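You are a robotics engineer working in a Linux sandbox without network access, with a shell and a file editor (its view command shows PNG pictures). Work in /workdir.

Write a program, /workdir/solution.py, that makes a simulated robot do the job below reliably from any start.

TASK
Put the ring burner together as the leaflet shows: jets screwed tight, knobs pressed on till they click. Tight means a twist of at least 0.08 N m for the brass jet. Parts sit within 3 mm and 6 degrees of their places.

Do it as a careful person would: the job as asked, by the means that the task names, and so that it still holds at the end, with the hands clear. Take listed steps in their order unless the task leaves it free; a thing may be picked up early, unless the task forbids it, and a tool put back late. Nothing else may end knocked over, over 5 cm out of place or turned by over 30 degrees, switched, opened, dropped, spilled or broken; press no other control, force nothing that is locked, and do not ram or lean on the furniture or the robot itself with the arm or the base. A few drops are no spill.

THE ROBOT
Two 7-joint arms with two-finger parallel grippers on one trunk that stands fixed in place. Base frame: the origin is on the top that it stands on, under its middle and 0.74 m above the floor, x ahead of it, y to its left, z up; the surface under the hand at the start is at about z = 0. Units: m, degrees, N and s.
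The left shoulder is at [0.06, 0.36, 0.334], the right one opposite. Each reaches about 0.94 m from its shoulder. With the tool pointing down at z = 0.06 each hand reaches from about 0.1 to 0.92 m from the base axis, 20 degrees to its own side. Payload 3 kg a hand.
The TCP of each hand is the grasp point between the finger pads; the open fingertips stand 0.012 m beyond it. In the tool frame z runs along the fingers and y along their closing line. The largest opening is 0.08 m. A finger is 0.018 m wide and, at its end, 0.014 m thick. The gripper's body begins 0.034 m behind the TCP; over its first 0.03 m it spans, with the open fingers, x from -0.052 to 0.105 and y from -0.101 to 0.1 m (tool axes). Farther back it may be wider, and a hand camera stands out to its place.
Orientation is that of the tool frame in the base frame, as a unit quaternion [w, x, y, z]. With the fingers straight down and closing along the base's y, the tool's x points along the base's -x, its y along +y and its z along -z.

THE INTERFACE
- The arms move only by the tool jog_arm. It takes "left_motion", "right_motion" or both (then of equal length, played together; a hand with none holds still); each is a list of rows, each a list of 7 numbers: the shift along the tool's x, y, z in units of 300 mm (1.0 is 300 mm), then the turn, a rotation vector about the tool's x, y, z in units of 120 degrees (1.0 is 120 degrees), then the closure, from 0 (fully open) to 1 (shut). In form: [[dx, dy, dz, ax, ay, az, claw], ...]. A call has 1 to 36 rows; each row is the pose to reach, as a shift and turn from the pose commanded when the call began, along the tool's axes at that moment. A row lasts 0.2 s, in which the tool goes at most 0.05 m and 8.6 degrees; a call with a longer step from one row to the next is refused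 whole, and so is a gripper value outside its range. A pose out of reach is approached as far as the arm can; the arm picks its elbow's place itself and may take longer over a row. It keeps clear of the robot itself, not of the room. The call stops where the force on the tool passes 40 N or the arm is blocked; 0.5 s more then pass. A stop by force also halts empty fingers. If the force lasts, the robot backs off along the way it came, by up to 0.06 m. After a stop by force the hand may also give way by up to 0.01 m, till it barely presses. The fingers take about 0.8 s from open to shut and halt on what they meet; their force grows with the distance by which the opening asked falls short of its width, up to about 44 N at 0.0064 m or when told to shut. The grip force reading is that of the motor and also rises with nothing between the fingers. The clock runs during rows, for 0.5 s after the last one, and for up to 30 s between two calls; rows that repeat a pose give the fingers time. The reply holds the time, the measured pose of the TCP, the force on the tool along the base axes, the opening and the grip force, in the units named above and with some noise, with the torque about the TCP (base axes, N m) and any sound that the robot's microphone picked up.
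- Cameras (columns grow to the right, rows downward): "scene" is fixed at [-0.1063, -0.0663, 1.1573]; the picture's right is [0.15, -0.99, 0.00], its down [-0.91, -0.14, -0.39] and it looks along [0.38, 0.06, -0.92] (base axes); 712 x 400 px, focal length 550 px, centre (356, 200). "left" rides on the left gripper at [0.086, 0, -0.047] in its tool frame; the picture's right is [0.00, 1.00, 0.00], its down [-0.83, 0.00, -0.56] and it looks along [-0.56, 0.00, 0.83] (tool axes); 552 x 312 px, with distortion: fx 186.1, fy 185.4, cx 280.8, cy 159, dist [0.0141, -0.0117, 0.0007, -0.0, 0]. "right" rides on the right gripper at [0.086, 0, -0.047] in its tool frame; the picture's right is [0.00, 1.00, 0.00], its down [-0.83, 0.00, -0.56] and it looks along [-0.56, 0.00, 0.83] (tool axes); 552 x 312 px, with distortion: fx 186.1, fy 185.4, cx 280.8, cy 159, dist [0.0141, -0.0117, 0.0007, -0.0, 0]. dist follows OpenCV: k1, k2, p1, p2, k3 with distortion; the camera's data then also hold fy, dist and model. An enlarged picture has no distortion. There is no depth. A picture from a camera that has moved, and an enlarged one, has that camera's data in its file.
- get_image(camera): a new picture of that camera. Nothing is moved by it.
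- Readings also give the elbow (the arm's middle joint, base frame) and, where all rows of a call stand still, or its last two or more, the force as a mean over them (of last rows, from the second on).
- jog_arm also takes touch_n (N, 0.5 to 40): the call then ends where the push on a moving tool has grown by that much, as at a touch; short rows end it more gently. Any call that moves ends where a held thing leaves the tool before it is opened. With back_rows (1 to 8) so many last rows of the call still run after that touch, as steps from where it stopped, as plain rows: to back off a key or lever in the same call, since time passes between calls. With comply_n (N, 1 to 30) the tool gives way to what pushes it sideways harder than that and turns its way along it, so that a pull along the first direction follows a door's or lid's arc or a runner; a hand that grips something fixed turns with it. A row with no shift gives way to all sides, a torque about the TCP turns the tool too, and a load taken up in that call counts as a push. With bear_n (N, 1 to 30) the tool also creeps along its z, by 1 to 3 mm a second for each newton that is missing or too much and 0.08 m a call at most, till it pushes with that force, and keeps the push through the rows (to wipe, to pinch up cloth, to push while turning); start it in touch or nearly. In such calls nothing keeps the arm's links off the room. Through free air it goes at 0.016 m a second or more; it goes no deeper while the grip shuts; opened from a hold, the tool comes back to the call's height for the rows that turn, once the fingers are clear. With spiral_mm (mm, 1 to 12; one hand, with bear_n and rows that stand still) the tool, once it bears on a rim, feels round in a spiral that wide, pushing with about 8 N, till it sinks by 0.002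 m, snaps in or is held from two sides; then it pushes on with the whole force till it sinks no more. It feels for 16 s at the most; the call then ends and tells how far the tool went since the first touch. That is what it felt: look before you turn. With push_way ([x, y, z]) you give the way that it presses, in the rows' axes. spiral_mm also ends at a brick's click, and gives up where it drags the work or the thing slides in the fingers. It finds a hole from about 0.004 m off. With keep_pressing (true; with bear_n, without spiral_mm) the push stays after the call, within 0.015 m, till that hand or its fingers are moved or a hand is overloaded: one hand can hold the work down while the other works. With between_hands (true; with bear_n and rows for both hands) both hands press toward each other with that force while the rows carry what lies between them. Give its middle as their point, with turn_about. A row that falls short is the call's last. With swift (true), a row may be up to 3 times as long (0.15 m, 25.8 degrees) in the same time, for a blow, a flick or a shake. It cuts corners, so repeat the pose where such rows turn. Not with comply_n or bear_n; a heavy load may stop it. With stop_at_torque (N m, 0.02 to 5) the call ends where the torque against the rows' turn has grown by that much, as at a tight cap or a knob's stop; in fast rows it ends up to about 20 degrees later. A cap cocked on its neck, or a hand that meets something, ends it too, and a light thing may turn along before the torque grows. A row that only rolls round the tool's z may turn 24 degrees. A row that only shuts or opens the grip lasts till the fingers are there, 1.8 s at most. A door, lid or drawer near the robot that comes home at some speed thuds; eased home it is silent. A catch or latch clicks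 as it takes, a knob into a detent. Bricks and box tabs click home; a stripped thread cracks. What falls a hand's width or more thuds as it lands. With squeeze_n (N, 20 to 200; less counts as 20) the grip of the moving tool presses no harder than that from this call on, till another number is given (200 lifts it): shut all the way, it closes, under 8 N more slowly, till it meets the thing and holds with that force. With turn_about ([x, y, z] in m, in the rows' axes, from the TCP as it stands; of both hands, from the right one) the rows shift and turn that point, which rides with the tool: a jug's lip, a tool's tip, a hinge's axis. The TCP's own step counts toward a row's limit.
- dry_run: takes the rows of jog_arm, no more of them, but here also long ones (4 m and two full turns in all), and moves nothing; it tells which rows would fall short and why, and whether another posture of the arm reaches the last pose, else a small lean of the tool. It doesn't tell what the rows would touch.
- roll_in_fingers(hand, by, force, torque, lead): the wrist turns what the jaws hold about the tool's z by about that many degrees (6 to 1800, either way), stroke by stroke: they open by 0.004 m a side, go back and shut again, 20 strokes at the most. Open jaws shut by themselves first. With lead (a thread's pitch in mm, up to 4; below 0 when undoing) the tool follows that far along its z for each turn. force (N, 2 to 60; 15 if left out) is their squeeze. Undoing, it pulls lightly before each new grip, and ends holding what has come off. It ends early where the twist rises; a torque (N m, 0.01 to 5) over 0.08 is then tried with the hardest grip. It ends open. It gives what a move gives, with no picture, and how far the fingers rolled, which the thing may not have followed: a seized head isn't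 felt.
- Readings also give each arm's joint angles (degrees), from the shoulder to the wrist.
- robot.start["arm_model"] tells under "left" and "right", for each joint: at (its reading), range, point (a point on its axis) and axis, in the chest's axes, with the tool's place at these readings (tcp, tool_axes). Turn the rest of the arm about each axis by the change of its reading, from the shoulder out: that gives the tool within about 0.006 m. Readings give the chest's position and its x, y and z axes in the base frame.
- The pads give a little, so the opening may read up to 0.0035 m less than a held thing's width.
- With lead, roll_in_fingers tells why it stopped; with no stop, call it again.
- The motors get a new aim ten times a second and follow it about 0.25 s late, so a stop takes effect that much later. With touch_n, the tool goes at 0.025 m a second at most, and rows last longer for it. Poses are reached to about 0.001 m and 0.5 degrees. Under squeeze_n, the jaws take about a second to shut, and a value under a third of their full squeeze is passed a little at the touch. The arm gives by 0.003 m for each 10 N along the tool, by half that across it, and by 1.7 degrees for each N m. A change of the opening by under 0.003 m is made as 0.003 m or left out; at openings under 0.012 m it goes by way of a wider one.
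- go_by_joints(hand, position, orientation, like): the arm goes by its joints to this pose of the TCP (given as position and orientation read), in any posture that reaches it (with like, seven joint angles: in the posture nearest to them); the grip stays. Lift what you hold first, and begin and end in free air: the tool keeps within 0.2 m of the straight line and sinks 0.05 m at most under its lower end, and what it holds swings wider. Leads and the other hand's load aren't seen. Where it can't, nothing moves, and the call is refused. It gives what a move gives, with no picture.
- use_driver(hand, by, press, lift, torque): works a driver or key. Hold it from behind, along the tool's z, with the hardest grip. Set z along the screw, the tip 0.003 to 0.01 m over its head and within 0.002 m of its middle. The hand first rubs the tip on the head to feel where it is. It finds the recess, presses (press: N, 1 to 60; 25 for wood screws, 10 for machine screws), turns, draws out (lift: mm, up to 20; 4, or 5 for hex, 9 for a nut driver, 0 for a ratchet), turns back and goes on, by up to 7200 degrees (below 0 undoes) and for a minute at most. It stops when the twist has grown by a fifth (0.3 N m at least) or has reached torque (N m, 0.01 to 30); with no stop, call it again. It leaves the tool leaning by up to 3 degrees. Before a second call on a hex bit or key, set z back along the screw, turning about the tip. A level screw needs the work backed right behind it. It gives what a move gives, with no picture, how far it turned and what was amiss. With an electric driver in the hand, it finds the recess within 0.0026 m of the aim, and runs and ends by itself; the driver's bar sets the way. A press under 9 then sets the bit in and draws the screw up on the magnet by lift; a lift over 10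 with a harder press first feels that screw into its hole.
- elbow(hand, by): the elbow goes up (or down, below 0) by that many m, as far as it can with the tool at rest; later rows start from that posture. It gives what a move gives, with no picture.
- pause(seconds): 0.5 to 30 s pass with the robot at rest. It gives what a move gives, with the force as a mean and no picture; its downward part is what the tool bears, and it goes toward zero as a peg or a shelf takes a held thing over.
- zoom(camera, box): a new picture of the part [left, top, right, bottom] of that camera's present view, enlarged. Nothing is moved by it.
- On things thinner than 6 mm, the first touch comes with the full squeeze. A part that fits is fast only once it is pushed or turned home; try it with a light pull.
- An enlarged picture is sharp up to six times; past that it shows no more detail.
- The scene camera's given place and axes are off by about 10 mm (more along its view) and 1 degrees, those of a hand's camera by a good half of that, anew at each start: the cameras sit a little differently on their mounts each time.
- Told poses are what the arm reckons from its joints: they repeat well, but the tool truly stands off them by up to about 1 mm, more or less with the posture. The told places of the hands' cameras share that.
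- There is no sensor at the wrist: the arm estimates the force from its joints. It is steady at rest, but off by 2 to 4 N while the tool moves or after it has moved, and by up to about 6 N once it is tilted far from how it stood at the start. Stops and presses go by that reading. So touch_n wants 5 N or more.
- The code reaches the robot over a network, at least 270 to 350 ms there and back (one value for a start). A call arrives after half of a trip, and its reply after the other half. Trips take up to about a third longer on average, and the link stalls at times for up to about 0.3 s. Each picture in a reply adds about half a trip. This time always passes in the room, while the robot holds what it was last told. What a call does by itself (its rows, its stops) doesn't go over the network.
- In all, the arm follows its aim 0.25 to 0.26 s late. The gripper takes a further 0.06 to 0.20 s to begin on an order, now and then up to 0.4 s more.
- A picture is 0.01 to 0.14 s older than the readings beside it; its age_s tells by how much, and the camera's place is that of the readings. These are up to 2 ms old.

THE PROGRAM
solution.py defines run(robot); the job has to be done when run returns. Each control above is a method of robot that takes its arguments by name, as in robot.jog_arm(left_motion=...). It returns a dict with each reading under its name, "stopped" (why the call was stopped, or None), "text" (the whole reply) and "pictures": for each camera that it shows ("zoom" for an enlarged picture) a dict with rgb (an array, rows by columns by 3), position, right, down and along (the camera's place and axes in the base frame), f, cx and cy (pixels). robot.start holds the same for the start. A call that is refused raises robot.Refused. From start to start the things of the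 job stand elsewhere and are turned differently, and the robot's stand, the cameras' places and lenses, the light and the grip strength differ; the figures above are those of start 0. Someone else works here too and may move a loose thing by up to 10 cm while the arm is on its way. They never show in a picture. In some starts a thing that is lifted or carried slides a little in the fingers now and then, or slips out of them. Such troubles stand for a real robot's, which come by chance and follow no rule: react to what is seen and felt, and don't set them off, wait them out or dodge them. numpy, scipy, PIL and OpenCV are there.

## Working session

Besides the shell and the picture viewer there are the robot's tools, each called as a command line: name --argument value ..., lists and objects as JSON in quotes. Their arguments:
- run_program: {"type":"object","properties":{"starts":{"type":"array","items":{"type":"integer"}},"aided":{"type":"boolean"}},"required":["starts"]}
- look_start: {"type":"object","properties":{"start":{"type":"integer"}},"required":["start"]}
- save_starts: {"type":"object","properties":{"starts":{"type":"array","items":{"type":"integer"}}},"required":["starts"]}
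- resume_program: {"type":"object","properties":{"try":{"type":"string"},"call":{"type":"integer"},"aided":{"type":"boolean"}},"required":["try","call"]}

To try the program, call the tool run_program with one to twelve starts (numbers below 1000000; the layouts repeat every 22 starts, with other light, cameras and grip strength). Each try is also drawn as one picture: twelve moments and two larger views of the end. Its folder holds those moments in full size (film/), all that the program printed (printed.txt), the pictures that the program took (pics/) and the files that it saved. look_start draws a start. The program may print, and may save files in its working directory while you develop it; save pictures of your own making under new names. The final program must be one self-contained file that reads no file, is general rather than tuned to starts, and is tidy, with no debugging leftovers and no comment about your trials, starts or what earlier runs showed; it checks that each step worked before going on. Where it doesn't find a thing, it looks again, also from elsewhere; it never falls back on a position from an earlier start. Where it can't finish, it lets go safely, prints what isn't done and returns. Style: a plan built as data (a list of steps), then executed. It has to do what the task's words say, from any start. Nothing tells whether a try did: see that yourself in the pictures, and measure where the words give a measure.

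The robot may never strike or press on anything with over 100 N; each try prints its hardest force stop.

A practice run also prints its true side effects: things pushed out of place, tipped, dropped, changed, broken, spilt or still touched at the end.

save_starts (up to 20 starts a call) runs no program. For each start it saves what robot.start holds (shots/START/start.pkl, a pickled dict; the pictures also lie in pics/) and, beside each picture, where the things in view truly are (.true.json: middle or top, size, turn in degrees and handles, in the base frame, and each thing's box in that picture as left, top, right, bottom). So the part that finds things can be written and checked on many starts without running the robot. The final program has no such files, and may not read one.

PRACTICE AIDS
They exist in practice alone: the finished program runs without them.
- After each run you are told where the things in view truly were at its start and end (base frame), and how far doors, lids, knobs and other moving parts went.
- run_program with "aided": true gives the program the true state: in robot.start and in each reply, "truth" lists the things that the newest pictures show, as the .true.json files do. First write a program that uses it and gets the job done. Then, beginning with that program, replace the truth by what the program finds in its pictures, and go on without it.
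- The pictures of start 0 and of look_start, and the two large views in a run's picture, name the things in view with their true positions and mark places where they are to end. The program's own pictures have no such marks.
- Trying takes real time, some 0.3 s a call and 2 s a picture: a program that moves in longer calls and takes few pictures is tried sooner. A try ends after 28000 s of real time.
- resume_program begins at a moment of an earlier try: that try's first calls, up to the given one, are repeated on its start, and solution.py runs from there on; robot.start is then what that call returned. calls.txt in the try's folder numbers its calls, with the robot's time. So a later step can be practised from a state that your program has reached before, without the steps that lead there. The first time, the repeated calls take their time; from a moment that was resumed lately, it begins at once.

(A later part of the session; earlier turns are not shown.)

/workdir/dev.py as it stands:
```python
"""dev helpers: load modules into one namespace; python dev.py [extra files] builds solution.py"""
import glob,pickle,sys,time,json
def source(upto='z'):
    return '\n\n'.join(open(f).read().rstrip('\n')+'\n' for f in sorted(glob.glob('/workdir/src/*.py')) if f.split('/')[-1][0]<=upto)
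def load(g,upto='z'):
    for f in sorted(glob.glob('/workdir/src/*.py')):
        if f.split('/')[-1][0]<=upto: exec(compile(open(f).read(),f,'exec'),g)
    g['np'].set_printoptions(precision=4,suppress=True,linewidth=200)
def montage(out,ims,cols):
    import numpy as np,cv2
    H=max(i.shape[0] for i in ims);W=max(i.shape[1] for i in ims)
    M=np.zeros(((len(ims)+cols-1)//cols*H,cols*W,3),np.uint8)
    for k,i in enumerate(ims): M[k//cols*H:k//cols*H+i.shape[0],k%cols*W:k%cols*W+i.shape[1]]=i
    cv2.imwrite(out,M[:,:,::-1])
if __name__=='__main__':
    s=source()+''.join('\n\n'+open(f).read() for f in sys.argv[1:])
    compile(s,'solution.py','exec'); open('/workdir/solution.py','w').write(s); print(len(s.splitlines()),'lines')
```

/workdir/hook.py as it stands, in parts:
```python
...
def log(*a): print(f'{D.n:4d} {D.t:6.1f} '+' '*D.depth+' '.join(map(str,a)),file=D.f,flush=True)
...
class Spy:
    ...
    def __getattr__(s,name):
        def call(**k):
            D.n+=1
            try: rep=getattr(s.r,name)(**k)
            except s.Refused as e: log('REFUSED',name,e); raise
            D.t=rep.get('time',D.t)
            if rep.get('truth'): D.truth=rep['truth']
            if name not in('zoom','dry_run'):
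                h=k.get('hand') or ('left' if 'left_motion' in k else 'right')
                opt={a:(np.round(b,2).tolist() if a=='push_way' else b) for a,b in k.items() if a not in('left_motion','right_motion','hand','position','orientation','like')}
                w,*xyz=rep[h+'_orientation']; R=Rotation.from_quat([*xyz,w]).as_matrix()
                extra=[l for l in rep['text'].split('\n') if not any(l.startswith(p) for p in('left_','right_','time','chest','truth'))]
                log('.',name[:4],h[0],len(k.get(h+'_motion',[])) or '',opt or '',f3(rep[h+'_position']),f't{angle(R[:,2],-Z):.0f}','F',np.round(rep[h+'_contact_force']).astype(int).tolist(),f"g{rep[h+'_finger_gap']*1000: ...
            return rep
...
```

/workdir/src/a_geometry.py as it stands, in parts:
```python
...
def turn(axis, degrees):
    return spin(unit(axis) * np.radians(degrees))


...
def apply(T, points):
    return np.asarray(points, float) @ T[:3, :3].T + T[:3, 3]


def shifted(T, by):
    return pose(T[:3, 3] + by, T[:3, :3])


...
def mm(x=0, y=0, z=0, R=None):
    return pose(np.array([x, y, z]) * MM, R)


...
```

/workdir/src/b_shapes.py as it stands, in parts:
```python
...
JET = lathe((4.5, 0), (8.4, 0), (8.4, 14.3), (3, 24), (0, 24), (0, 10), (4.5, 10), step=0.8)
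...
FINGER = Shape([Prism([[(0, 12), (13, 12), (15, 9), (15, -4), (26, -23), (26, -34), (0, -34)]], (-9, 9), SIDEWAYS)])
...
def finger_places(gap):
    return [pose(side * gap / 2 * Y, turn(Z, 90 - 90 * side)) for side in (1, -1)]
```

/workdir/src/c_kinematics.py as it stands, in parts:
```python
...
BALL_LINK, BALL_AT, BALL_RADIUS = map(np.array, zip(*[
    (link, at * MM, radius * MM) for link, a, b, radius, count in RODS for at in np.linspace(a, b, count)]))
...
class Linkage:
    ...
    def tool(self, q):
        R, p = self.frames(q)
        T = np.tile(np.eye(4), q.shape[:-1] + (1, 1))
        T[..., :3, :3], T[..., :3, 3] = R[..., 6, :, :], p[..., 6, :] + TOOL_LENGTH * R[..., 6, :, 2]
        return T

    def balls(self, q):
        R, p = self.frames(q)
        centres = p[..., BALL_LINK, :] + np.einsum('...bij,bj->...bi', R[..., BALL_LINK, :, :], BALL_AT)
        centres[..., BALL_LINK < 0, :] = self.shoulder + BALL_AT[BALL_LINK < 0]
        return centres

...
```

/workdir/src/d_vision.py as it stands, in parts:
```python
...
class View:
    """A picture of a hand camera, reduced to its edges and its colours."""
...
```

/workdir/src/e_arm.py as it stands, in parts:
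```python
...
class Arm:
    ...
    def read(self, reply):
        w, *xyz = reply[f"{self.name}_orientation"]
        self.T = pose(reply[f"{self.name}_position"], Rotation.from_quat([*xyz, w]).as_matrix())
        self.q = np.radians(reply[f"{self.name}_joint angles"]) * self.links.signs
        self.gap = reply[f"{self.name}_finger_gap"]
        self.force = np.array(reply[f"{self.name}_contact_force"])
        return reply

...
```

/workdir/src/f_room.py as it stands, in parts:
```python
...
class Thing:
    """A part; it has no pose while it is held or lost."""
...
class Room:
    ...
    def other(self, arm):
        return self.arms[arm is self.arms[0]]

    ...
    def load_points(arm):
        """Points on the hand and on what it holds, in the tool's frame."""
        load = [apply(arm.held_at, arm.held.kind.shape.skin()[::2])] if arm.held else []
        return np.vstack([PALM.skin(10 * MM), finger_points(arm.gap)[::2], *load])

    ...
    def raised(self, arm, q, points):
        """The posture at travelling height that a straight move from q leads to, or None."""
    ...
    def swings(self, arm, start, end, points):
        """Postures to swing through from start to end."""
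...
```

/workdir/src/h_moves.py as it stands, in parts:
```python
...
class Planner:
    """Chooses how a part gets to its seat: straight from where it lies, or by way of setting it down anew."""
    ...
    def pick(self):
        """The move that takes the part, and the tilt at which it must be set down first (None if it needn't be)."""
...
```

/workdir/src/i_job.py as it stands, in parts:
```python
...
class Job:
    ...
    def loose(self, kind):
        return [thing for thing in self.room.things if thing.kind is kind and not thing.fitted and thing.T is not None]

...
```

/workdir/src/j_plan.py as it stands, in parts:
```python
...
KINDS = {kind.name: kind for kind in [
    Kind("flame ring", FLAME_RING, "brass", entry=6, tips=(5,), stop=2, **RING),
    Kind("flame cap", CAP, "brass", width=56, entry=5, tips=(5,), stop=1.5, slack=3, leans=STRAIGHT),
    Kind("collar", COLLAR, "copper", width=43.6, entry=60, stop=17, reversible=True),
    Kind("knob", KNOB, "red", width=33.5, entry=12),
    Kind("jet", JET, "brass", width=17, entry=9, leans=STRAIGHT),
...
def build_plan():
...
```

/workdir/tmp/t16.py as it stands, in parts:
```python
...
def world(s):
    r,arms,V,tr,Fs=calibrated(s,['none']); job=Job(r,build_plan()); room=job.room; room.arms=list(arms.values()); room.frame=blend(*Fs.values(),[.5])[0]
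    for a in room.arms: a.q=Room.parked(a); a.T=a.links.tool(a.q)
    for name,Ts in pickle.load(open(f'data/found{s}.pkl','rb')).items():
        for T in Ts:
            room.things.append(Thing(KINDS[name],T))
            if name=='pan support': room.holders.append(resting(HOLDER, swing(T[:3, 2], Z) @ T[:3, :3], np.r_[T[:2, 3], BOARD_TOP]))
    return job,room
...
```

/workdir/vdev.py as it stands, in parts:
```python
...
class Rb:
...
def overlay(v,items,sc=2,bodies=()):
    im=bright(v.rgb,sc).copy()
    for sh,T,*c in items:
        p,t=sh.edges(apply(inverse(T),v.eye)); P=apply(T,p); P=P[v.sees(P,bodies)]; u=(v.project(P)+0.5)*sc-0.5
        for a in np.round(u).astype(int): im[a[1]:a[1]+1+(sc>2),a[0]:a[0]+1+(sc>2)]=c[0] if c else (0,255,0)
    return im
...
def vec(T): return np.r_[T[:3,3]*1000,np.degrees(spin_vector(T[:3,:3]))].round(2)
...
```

View /workdir/runs/014_start0/film.png

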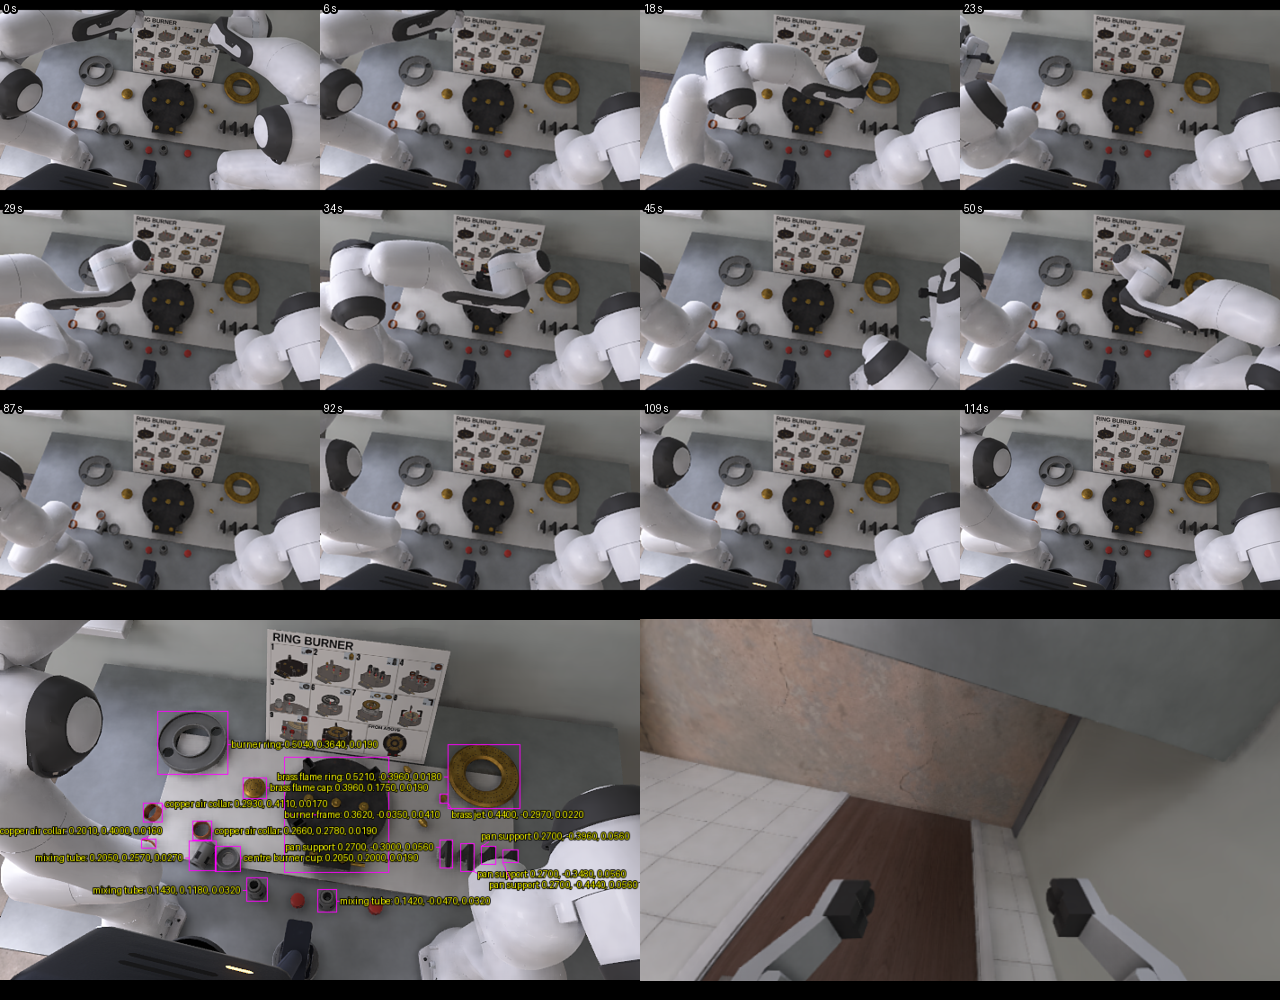

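```bash
cd /workdir; sed -i 's/if not any(l.startswith(p) for p in(/if not any(l.startswith(p) for p in("left joints","right joints",/' hook.py; for s in 1 12; do grep -B7 -A1 -m1 "passed its limit" runs/014_start$s/log.txt | sed 's/ *\(left\|right\) joints allow.*//' | cut -c1-150; echo; done; cat > tmp/t18.py <<'E'
exec(open('/workdir/tmp/t16.py').read().split("if __name__")[0])
job,room=world(0); arm=room.arms[0]; arm.gap=0.027
th=job.loose(KINDS['jet'])[0]; th.T=shifted(th.T,(0.05,-0.078,0)); m,_=Planner(room,th,room.frame@job.plan['middle jet'].seat).pick()
pts=room.load_points(arm); ab=room.raised(arm,m.q,pts); st=[arm.q]+room.swings(arm,arm.q,ab,pts); print(np.degrees(st).round())
for a,b in zip(st,st[1:]):
    for q in np.linspace(a,b,8):
        T=arm.links.tool(q); B=arm.links.balls(q); print(T[:3,3].round(3),apply(T,pts)[:,0].max().round(3),(B[:,0]+BALL_RADIUS).max().round(3))
E
python tmp/t18.py
```

```text
 120  203.9  > pick
 120  203.9  = plan right cost 24.7 aim 0 final (371.5 -300.2 25.7) tilt -18 gap 27
 120  203.9  > pick
 120  203.9  = plan right cost 4.1 aim None final (463.0 -343.6 24.6) tilt -0 gap 27
 120  203.9  > pick
 120  203.9   ! there is no way to take the jet
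 121  209.4  . jog_ l 5  (460.4 -340.3 183.4) t12 F [0, 0, 0] g26.9
 122  211.5  . go_b l   (716.2 -66.9 452.0) t26 F [-4, 1, 0] g26.9 stopped (left hand): the force on the tool passed its limit at 120 N (the readings 
 122  211.5  ! the left arm did not arrive: stopped (left hand): the force on the tool passed its limit at 120 N (the readings are from after the stop

  66  118.7  > pick
  66  118.7  = plan left cost 5.9 aim None final (271.5 -326.3 26.1) tilt -15 gap 44
  66  118.7  > pick
  66  118.7  = plan left cost 7.2 aim None final (167.8 -240.2 16.4) tilt 15 gap 44
  67  126.9  . go_b r   (180.4 -813.3 366.0) t0 F [1, 1, 0] g17.0  
  68  128.4  . jog_ l 1  (181.2 812.5 366.0) t0 F [0, -1, 0] g44.0
  69  131.8  . go_b l   (660.0 369.3 413.1) t16 F [0, 0, 0] g44.0  
  70  133.6  . go_b l   (672.1 218.2 369.7) t12 F [-5, -3, 1] g44.0 stopped (left hand): the force on the tool passed its limit at 142 N (the readings
  70  133.6  ! the left arm did not arrive: stopped (left hand): the force on the tool passed its limit at 142 N (the readings are from after the stop

[[ 75. -15.   0. 130.   0.  65.   0.]
 [  7.   2.   0.  99.   0.  65.  -0.]
 [-60.  48.   0.  68.   0.  64.  -0.]]
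[0.182 0.813 0.366] 0.288 0.289
[0.266 0.808 0.383] 0.371 0.368
[0.351 0.787 0.4  ] 0.45 0.446
[0.434 0.748 0.417] 0.524 0.519
[0.512 0.693 0.434] 0.589 0.584
[0.58  0.623 0.45 ] 0.643 0.639
[0.636 0.538 0.466] 0.681 0.681
[0.677 0.441 0.482] 0.718 0.719
[0.677 0.441 0.482] 0.718 0.719
[0.711 0.336 0.449] 0.752 0.755
[0.724 0.221 0.412] 0.77 0.77
[0.714 0.104 0.372] 0.771 0.769
[ 0.679 -0.013  0.328] 0.752 0.748
[ 0.62  -0.122  0.282] 0.707 0.702
[ 0.54  -0.219  0.233] 0.637 0.632
[ 0.44  -0.298  0.182] 0.544 0.54
```

View /workdir/runs/014_start12/film.png

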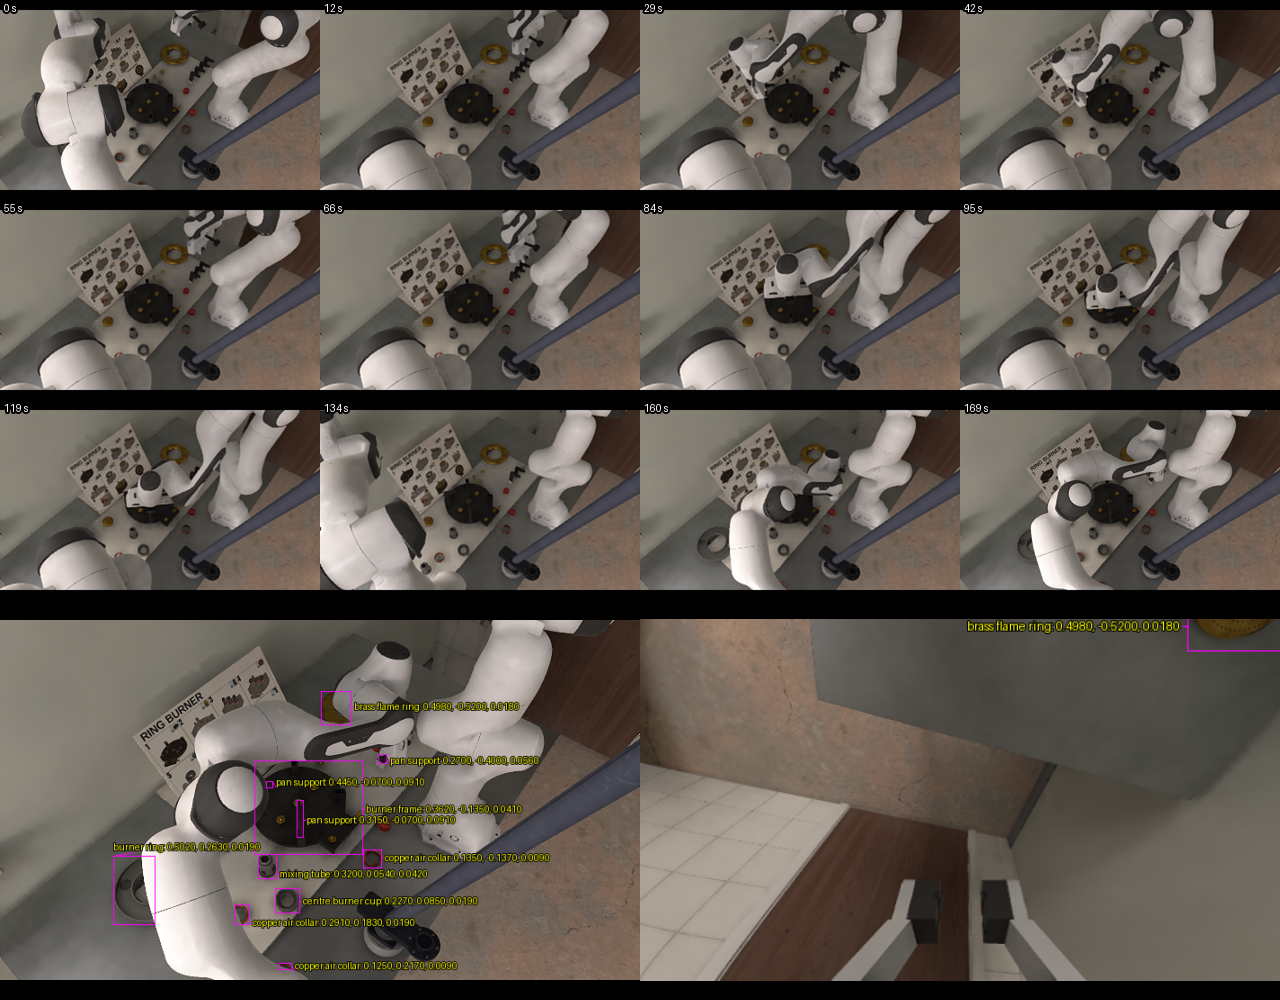

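```bash
cd /workdir; cat > lg <<'E'
#!/bin/bash
# lg run start from to : compact log
awk -v a=${3:-0} -v b=${4:-99999} '$1>=a && $1<=b' runs/$1_start$2/log.txt | sed 's/ *\(left\|right\) joints allow[^]]*\]//; s/(the readings are from after the stop); the commanded pose is now the measured one//; s/stopped (\(left\|right\) hand): //g; s/  */ /g; s/^ //' | grep -v '> pick\|> measure\|> spot' | cut -c1-${W:-190}
E
chmod +x lg; ./lg 014 1 0 75 | grep -v "= plan"
```

```text
0 0.0 > fit_part middle jet
0 0.0 ! there is no way to take the jet
1 4.5 . go_b r (180.9 -813.1 365.8) t0 F [2, 0, -1] g80.0 head pan, tilt: [-2.3, 64.6]
2 6.1 . jog_ l 1 (622.6 -86.5 290.3) t0 F [0, 0, 0] g26.8 head pan, tilt: [-2.3, 64.6]
3 7.8 . go_b l (442.5 -319.6 181.5) t0 F [-1, 0, 0] g26.8 head pan, tilt: [-2.3, 64.6]
4 10.2 . jog_ l 8 (441.7 -320.0 79.5) t0 F [0, -1, 1] g26.8 head pan, tilt: [-2.3, 64.6]
5 10.2 = spot True (441.3 -320.2 9.9) t0.3 no truth near
5 10.2 > grasp
6 13.2 . jog_ l 1 (440.6 -320.0 78.7) t0 F [0, 0, 0] g26.8 head pan, tilt: [-2.3, 64.6]
7 16.2 . jog_ l 11 {'touch_n': 10} (440.9 -320.6 24.2) t0 F [0, -1, 1] g26.8 head pan, tilt: [-2.3, 64.6]
8 17.2 . jog_ l 1 (441.1 -319.7 23.7) t0 F [0, -1, 1] g26.8 head pan, tilt: [-2.3, 64.6]
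9 18.2 . jog_ l 1 (441.3 -320.8 23.6) t0 F [-1, 0, 0] g26.8 head pan, tilt: [-2.3, 64.6]
10 19.2 . jog_ l 1 (441.6 -319.9 24.6) t1 F [1, -1, -1] g26.8 head pan, tilt: [-2.3, 64.6]
11 20.4 . jog_ l 1 (441.2 -320.1 24.7) t1 F [0, 0, -1] g16.1 head pan, tilt: [-2.3, 64.6]
12 22.2 . jog_ l 5 (441.1 -319.7 54.0) t1 F [1, 0, -1] g16.1 head pan, tilt: [-2.3, 64.6]
12 22.2 > bring middle jet
13 24.5 . jog_ l 7 (440.9 -320.0 185.7) t1 F [0, 1, 0] g16.1 head pan, tilt: [-2.3, 64.6]
14 27.2 . go_b l (379.5 -134.8 184.8) t1 F [0, 0, 0] g16.1 head pan, tilt: [-2.3, 64.6]
15 29.6 . jog_ l 8 (379.5 -135.2 83.3) t0 F [-2, 0, 0] g16.1 head pan, tilt: [-2.3, 64.6]
16 29.6 = held (1.5 -0.6 11.4) [ 14.4 -0.2 -55.5] no truth near
18 29.6 = seat off (-0.5 0.2 -0.2)
19 33.5 . jog_ l 6 (379.9 -139.1 80.0) t15 F [0, -2, 0] g16.1 head pan, tilt: [-2.3, 64.6]
20 33.5 = held (1.6 -0.5 10.9) [ 14.8 -0.2 -55.3] no truth near
22 33.5 = seat off (-0.6 0.3 -0.1)
23 36.5 . jog_ l 1 (380.1 -139.3 78.8) t15 F [0, -2, -1] g16.1 head pan, tilt: [-2.3, 64.6]
24 38.1 . jog_ l 4 (379.1 -139.3 60.2) t15 F [-1, -1, 0] g16.1 head pan, tilt: [-2.3, 64.6]
25 39.1 . jog_ l 1 (379.2 -139.2 60.2) t15 F [-1, 0, 0] g16.1 head pan, tilt: [-2.3, 64.6]
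26 40.1 . jog_ l 1 (379.1 -139.3 60.2) t15 F [-2, 0, 0] g16.1 head pan, tilt: [-2.3, 64.6]
27 41.1 . jog_ l 1 (379.8 -138.9 59.1) t15 F [-1, 0, 0] g16.1 head pan, tilt: [-2.3, 64.6]
27 41.1 > lower middle jet
28 43.9 . jog_ l 10 {'bear_n': 10, 'push_way': [-0.26, -0.0, 0.97]} (380.0 -138.5 57.8) t15 F [-1, 15, 8] g17.2 head pan, tilt: [-2.3, 64.6]
29 50.5 . jog_ l 6 {'bear_n': 10, 'push_way': [-0.26, -0.0, 0.96], 'spiral_mm': 3} (379.5 -138.6 56.1) t15 F [0, 0, 1] g16.0 stopped in row 6 (left hand): it sank and bears again, or is held
29 50.5 ! the middle jet stays 8 mm over its seat
29 50.5 ! the middle jet stays 8 mm over its seat
30 52.7 . jog_ l 7 (379.6 -138.7 184.7) t15 F [0, -1, -1] g16.0 head pan, tilt: [-2.3, 64.6]
30 52.7 > set_down
31 52.7 = held (3.6 -0.6 10.2) [ 27.3 0.1 -50.4] no truth near
32 56.9 . go_b l (425.1 -307.8 183.4) t3 F [0, 0, 0] g16.0 head pan, tilt: [-2.3, 64.6]
33 59.7 . jog_ l 10 (425.0 -307.5 53.2) t2 F [0, 0, 0] g16.0 head pan, tilt: [-2.3, 64.6]
34 59.7 = held (0.8 -1.0 12.9) [ 21.7 -0.2 -53. ] no truth near
35 62.3 . jog_ l 5 {'touch_n': 10} (425.0 -307.7 28.4) t2 F [-2, 0, -1] g16.0 head pan, tilt: [-2.3, 64.6]
36 63.7 . jog_ l 3 {'touch_n': 10} (425.3 -308.1 26.8) t3 F [0, -2, 0] g16.0 head pan, tilt: [-2.3, 64.6]
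36 63.7 > let_go
37 64.9 . jog_ l 1 (425.0 -308.4 25.6) t3 F [0, -1, 0] g27.0 head pan, tilt: [-2.3, 64.6]
38 66.7 . jog_ l 5 (425.9 -309.1 47.9) t3 F [0, -1, 0] g27.0 head pan, tilt: [-2.3, 64.6]
39 68.3 . jog_ l 4 (425.9 -309.4 87.4) t3 F [-2, 0, -1] g27.0 head pan, tilt: [-2.3, 64.6]
40 68.3 = spot True (424.5 -308.8 9.5) t0.2 no truth near
40 68.3 > fit_part middle jet
40 68.3 ! there is no way to take the jet
41 72.9 . jog_ l 1 (424.3 -309.4 78.6) t0 F [0, 0, 1] g27.0 head pan, tilt: [-2.3, 64.6]
42 72.9 = spot True (424.4 -308.4 9.9) t0.3 no truth near
42 72.9 > grasp
43 76.3 . jog_ l 1 (424.2 -307.0 79.5) t0 F [0, 0, 0] g27.0 head pan, tilt: [-2.3, 64.6]
44 79.5 . jog_ l 12 {'touch_n': 10} (424.5 -308.8 23.5) t0 F [-1, 0, 0] g27.0 head pan, tilt: [-2.3, 64.6]
45 80.5 . jog_ l 1 (424.5 -308.9 23.7) t0 F [-1, 1, 0] g27.0 head pan, tilt: [-2.3, 64.6]
46 81.5 . jog_ l 1 (423.9 -308.1 24.6) t0 F [-2, 1, 0] g27.0 head pan, tilt: [-2.3, 64.6]
47 82.5 . jog_ l 1 (424.1 -308.0 23.3) t0 F [-1, 0, 0] g27.0 head pan, tilt: [-2.3, 64.6]
48 83.9 . jog_ l 1 (424.2 -308.0 23.4) t0 F [-1, 0, 0] g16.1 head pan, tilt: [-2.3, 64.6]
49 85.7 . jog_ l 5 (424.9 -308.6 54.0) t0 F [-1, -1, 0] g16.1 head pan, tilt: [-2.3, 64.6]
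49 85.7 > bring middle jet
50 88.0 . jog_ l 7 (423.9 -307.7 183.4) t0 F [-1, 0, 0] g16.1 head pan, tilt: [-2.3, 64.6]
51 90.5 . go_b l (379.0 -134.4 184.1) t0 F [0, 0, 0] g16.1 head pan, tilt: [-2.3, 64.6]
52 92.9 . jog_ l 8 (379.4 -134.8 81.5) t0 F [-2, 0, 0] g16.1 head pan, tilt: [-2.3, 64.6]
53 92.9 = held (0.7 -0.7 10.1) [ 15. -0.4 -55.3] no truth near
55 92.9 = seat off (-0.5 -0.3 -0.1)
56 96.8 . jog_ l 6 (379.1 -135.2 182.6) t1 F [-2, -1, -1] g16.1 head pan, tilt: [-2.3, 64.6]
57 98.3 . go_b l (380.6 -138.3 184.3) t15 F [-1, -2, -1] g16.1 head pan, tilt: [-2.3, 64.6]
58 100.7 . jog_ l 8 (380.1 -138.4 77.9) t16 F [-1, 0, 0] g16.1 head pan, tilt: [-2.3, 64.6]
59 100.7 = held (1.7 -0.7 9.4) [ 15.9 -0.3 -55. ] no truth near
61 100.7 = seat off (-0.7 0.2 -0.3)
62 103.6 . jog_ l 1 (379.8 -138.8 77.9) t16 F [0, -1, 0] g16.1 head pan, tilt: [-2.3, 64.6]
63 105.2 . jog_ l 4 (379.5 -139.9 58.7) t16 F [-1, -2, 1] g16.1 head pan, tilt: [-2.3, 64.6]
64 106.2 . jog_ l 1 (379.8 -138.1 57.2) t16 F [-1, 0, 0] g16.1 head pan, tilt: [-2.3, 64.6]
65 107.2 . jog_ l 1 (378.7 -140.4 59.2) t16 F [0, 0, 0] g16.1 head pan, tilt: [-2.3, 64.6]
66 108.2 . jog_ l 1 (380.1 -139.2 58.0) t16 F [-1, -1, 1] g16.1 head pan, tilt: [-2.3, 64.6]
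66 108.2 > lower middle jet
67 111.0 . jog_ l 10 {'bear_n': 10, 'push_way': [-0.27, 0.01, 0.96]} (380.1 -139.0 57.7) t16 F [-4, 3, 11] g16.1 head pan, tilt: [-2.3, 64.6]
68 116.9 . jog_ l 6 {'bear_n': 10, 'push_way': [-0.28, 0.01, 0.96], 'spiral_mm': 3} (380.0 -138.3 55.5) t16 F [0, -1, 0] g15.7 stopped in row 6 (left hand): it sank and bears again, or is he
68 116.9 ! the middle jet stays 9 mm over its seat
68 116.9 ! the middle jet stays 9 mm over its seat
69 119.1 . jog_ l 7 (379.5 -138.0 184.0) t16 F [-2, -1, 0] g15.7 head pan, tilt: [-2.3, 64.6]
69 119.1 > set_down
70 119.1 = held (-1.4 -0.8 14.1) [ 16. -0.6 -55. ] no truth near
71 123.9 . go_b l (421.8 -302.4 184.0) t13 F [0, -1, 0] g15.7 head pan, tilt: [-2.3, 64.6]
72 126.7 . jog_ l 10 (421.1 -302.3 54.6) t12 F [0, -2, 0] g15.7 head pan, tilt: [-2.3, 64.6]
73 126.7 = held (-1.5 -1.0 14.1) [ 15.8 -0.5 -55.1] no truth near
74 129.4 . jog_ l 6 {'touch_n': 10} (420.9 -302.2 28.1) t12 F [0, -2, 1] g15.7 head pan, tilt: [-2.3, 64.6]
75 131.0 . jog_ l 4 {'touch_n': 10} (421.7 -302.4 24.6) t13 F [-1, 0, -1] g15.7 head pan, tilt: [-2.3, 64.6]
75 131.0 > let_go
```

```bash
cd /workdir; sed -i 's/for p in("left joints",/for p in("head pan","left joints",/' hook.py; sed -i "s/; s\/  \*\/ \/g;/; s\/head pan[^]]*\\\\]\/\/; s\/  *\/ \/g;/" lg; cat lg; cat >> vdev.py <<'E'

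import json,glob
def records(run,s):
    R=pickle.load(open(f'/workdir/runs/{run}_start{s}/views.pkl','rb'))
    for r in R: r['dir']=f'/workdir/runs/{run}_start{s}'; r['s']=s
    return R
def replay(r,back=0):
    """(job,arm,view) of a logged record; back: an earlier picture at the same pose"""
    rb=Rb(); rb.start=pickle.load(open(f'/workdir/data/survey{r["s"]%22}.pkl','rb'))['start']; job=Job(rb,build_plan()); room=job.room; arm=room.arms[r['hand']=='right']
    arm.T,arm.q,arm.gap,arm.mount=r['T'],r['q'],r['gap'],r['mount']; room.other(arm).q=r['oq']; room.frame=r['frame']; room.holders=r['holders']
    room.things=[Thing(KINDS[k],T,f) for k,T,f in r['things']]
    if r['held']: arm.held=Thing(KINDS[r['held'][0]],None); arm.held_at=r['held'][1]
    n=r['n']-back; p=json.load(open(f"{r['dir']}/pics/{n:03d}_zoom.json")); p['rgb']=cv2.imread(f"{r['dir']}/pics/{n:03d}_zoom.png")[:,:,::-1].copy()
    v=View(p,arm); v.rgb=p['rgb']; return job,arm,v
def sheet(recs,out,cols=3,sc=1,plain=False):
    ims=[]
    for r in recs:
        job,arm,v=replay(r,1 if r['tag']=='seat' else 0)
        im=overlay(v,[(KINDS[r['kind']].shape,r['pose'])] if r['pose'] is not None and not plain else [],sc).copy()
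        cv2.putText(im,f"{r['s']}:{r['n']} {r['tag']} {r['kind']}",(4,14),0,0.5,(255,255,0)); ims.append(im)
    dev.montage(out,ims,cols)
E
cat > vw <<'E'
#!/usr/bin/env python
# vw run start:n start:n ...  (n = call numbers, or a tag)
exec(open('/workdir/vdev.py').read())
recs=[]
for a in sys.argv[2:]:
    if ':' not in a: continue
    s,w=a.split(':'); recs+=[r for r in records(sys.argv[1],int(s)) if str(r['n']) in w.split(',') or r['tag'] in w.split(',')]
sheet(recs[:12],'/workdir/tmp/v.png',2 if len(recs)<5 else 3,plain='plain' in sys.argv)
E
chmod +x vw; cat runs/014_start1/pics/016_zoom.json; ./vw 014 1:5,16,18,31 3:held
```

```text
#!/bin/bash
# lg run start from to : compact log
awk -v a=${3:-0} -v b=${4:-99999} '$1>=a && $1<=b' runs/$1_start$2/log.txt | sed 's/ *\(left\|right\) joints allow[^]]*\]//; s/(the readings are from after the stop); the commanded pose is now the measured one//; s/stopped (\(left\|right\) hand): //g; s/head pan[^]]*\]//; s/  */ /g; s/^ //' | grep -v '> pick\|> measure\|> spot' | cut -c1-${W:-190}cat: runs/014_start1/pics/016_zoom.json: No such file or directory
Traceback (most recent call last):
  File "/workdir/./vw", line 8, in <module>
    sheet(recs[:12],'/workdir/tmp/v.png',2 if len(recs)<5 else 3,plain='plain' in sys.argv)
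    ~~~~~^^^^^^^^^^^^^^^^^^^^^^^^^^^^^^^^^^^^^^^^^^^^^^^^^^^^^^^^^^^^^^^^^^^^^^^^^^^^^^^^^^
  File "<string>", line 91, in sheet
  File "<string>", line 86, in replay
FileNotFoundError: [Errno 2] No such file or directory: '/workdir/runs/014_start1/pics/005_zoom.json'
```

View /workdir/tmp/v.png

```text
The path /workdir/tmp/v.png does not exist. Please provide a valid path.
```

```bash
cd /workdir; ls runs/014_start1/pics | tr '\n' ' '; head -12 runs/014_start1/calls.txt; cat runs/014_start1/pics/*zoom.json | head -c 900
```

```text
000_left.json 000_left.png 000_right.json 000_right.png 000_scene.json 000_scene.png 006_zoom.json 006_zoom.png 021_zoom.json 021_zoom.png 022_zoom.json 022_zoom.png 023_zoom.json 023_zoom.png 025_zoom.json 025_zoom.png 026_zoom.json 026_zoom.png 027_zoom.json 027_zoom.png 039_zoom.json 039_zoom.png 043_zoom.json 043_zoom.png 051_zoom.json 051_zoom.png 053_zoom.json 053_zoom.png 067_zoom.json 067_zoom.png 069_zoom.json 069_zoom.png 070_zoom.json 070_zoom.png 075_zoom.json 075_zoom.png 076_zoom.json 076_zoom.png 077_zoom.json 077_zoom.png 089_zoom.json 089_zoom.png 093_zoom.json 093_zoom.png 100_zoom.json 100_zoom.png 105_zoom.json 105_zoom.png 118_zoom.json 118_zoom.png 119_zoom.json 119_zoom.png 120_zoom.json 120_zoom.png 125_zoom.json 125_zoom.png 126_zoom.json 126_zoom.png 127_zoom.json 127_zoom.png 138_zoom.json 138_zoom.png 141_zoom.json 141_zoom.png 148_zoom.json 148_zoom.png 1 4.5 s go_by_joints
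2 6.1 s jog_arm
3 7.8 s go_by_joints
4 10.2 s jog_arm
5 10.5 s zoom
6 13.2 s jog_arm
7 16.2 s jog_arm
8 17.2 s jog_arm
9 18.2 s jog_arm
10 19.2 s jog_arm
11 20.4 s jog_arm
12 22.2 s jog_arm
{"position": [0.3799, -0.2594, 0.1273], "right": [0.7072, 0.707, 0.002], "down": [0.5829, -0.5845, 0.5645], "along": [0.4002, -0.398, -0.8254], "f": 988.1, "cx": 311.9, "cy": 69.3, "age_s": 0.035}{"position": [0.3559, -0.0522, 0.131], "right": [0.9661, 0.2581, 0.0087], "down": [0.2085, -0.7998, 0.5628], "along": [0.1522, -0.5419, -0.8265], "f": 517.7, "cx": 309.9, "cy": -112.5, "age_s": 0.028}{"position": [0.356, -0.0523, 0.1312], "right": [0.9661, 0.2581, 0.0087], "down": [0.2085, -0.7998, 0.5629], "along": [0.1523, -0.5419, -0.8264], "f": 650.0, "cx": 310.0, "cy": 3.4, "age_s": 0.02}{"position": [0.3559, -0.0523, 0.1311], "right": [0.9661, 0.2582, 0.0087], "down": [0.2086, -0.7998, 0.5628], "along": [0.1522, -0.5419, -0.8265], "f": 164.2, "cx": 286.7, "cy": 163.1, "age_s": 0.042}{"position": [0.3795, -0.0682, 0.1479], "right": [1.0, -0.0069, 0.0007], "down": [-0.0066, -0.9422, 0.335], 
```

```bash
cd /workdir; python - <<'E'
s=open('vdev.py').read()
s=s.replace("""n=r['n']-back; p=json.load(open(f"{r['dir']}/pics/{n:03d}_zoom.json")); p['rgb']=cv2.imread(f"{r['dir']}/pics/{n:03d}_zoom.png")[:,:,::-1].copy()""",
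"""zs=[int(l.split()[0]) for l in open(r['dir']+'/calls.txt') if 'zoom' in l]; fs=sorted(glob.glob(r['dir']+'/pics/*_zoom.json'),key=lambda f:int(f.split('/')[-1].split('_')[0]))
    f=fs[sum(z<=r['n'] for z in zs)-1-back]; p=json.load(open(f)); p['rgb']=cv2.imread(f[:-4]+'png')[:,:,::-1].copy()""")
open('vdev.py','w').write(s)
E
./vw 014 1:5,16,18,31 3:held
```

```text
(no output)
```

View /workdir/tmp/v.png

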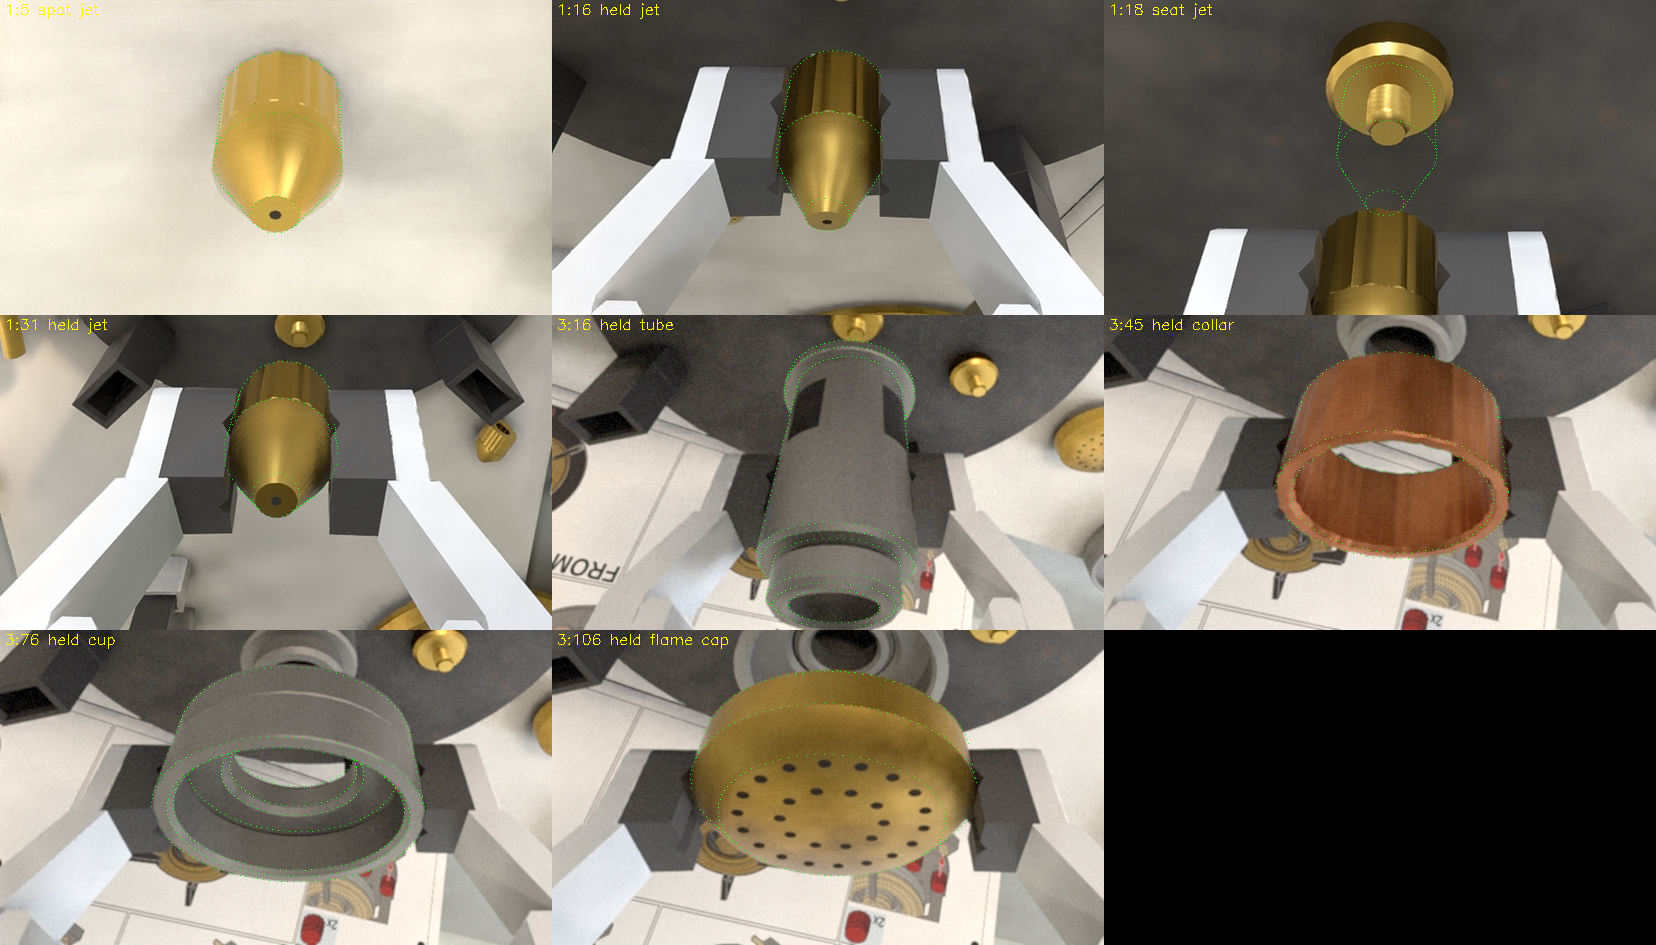

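```bash
cd /workdir; cat > tmp/t19.py <<'E'
exec(open('/workdir/vdev.py').read())
ims=[]
for s,n in (1,16),(1,53),(2,None):
    r=[r for r in records('014',s) if r['tag']=='held' and n in(None,r['n'])][0]; job,arm,v=replay(r)
    print(vec(arm.held_at),vec(arm.mount)); up=arm.T@mm(0,0,13.5,turn(Y,180))
    F=[(FINGER,arm.T@T,(0,255,255)) for T in finger_places(arm.gap)]
    ims.append(overlay(v,[(JET,r['pose']),(JET,up,(255,0,0))]+F,3)[100:780,480:1180])
dev.montage('tmp/v.png',ims,3)
E
python tmp/t19.py
```

```text
[  1.49  -0.62  11.38  64.74 153.23   7.92] [ 4.22  1.02  4.    0.24  0.12 -0.75]
[  0.71  -0.69  10.08  83.3  144.    10.52] [ 4.22  1.02  4.    0.24  0.12 -0.75]
[  2.77  -0.17   9.33  22.72 162.57   1.15] [-2.46 -6.07 -9.04  0.17 -0.05 -0.21]
```

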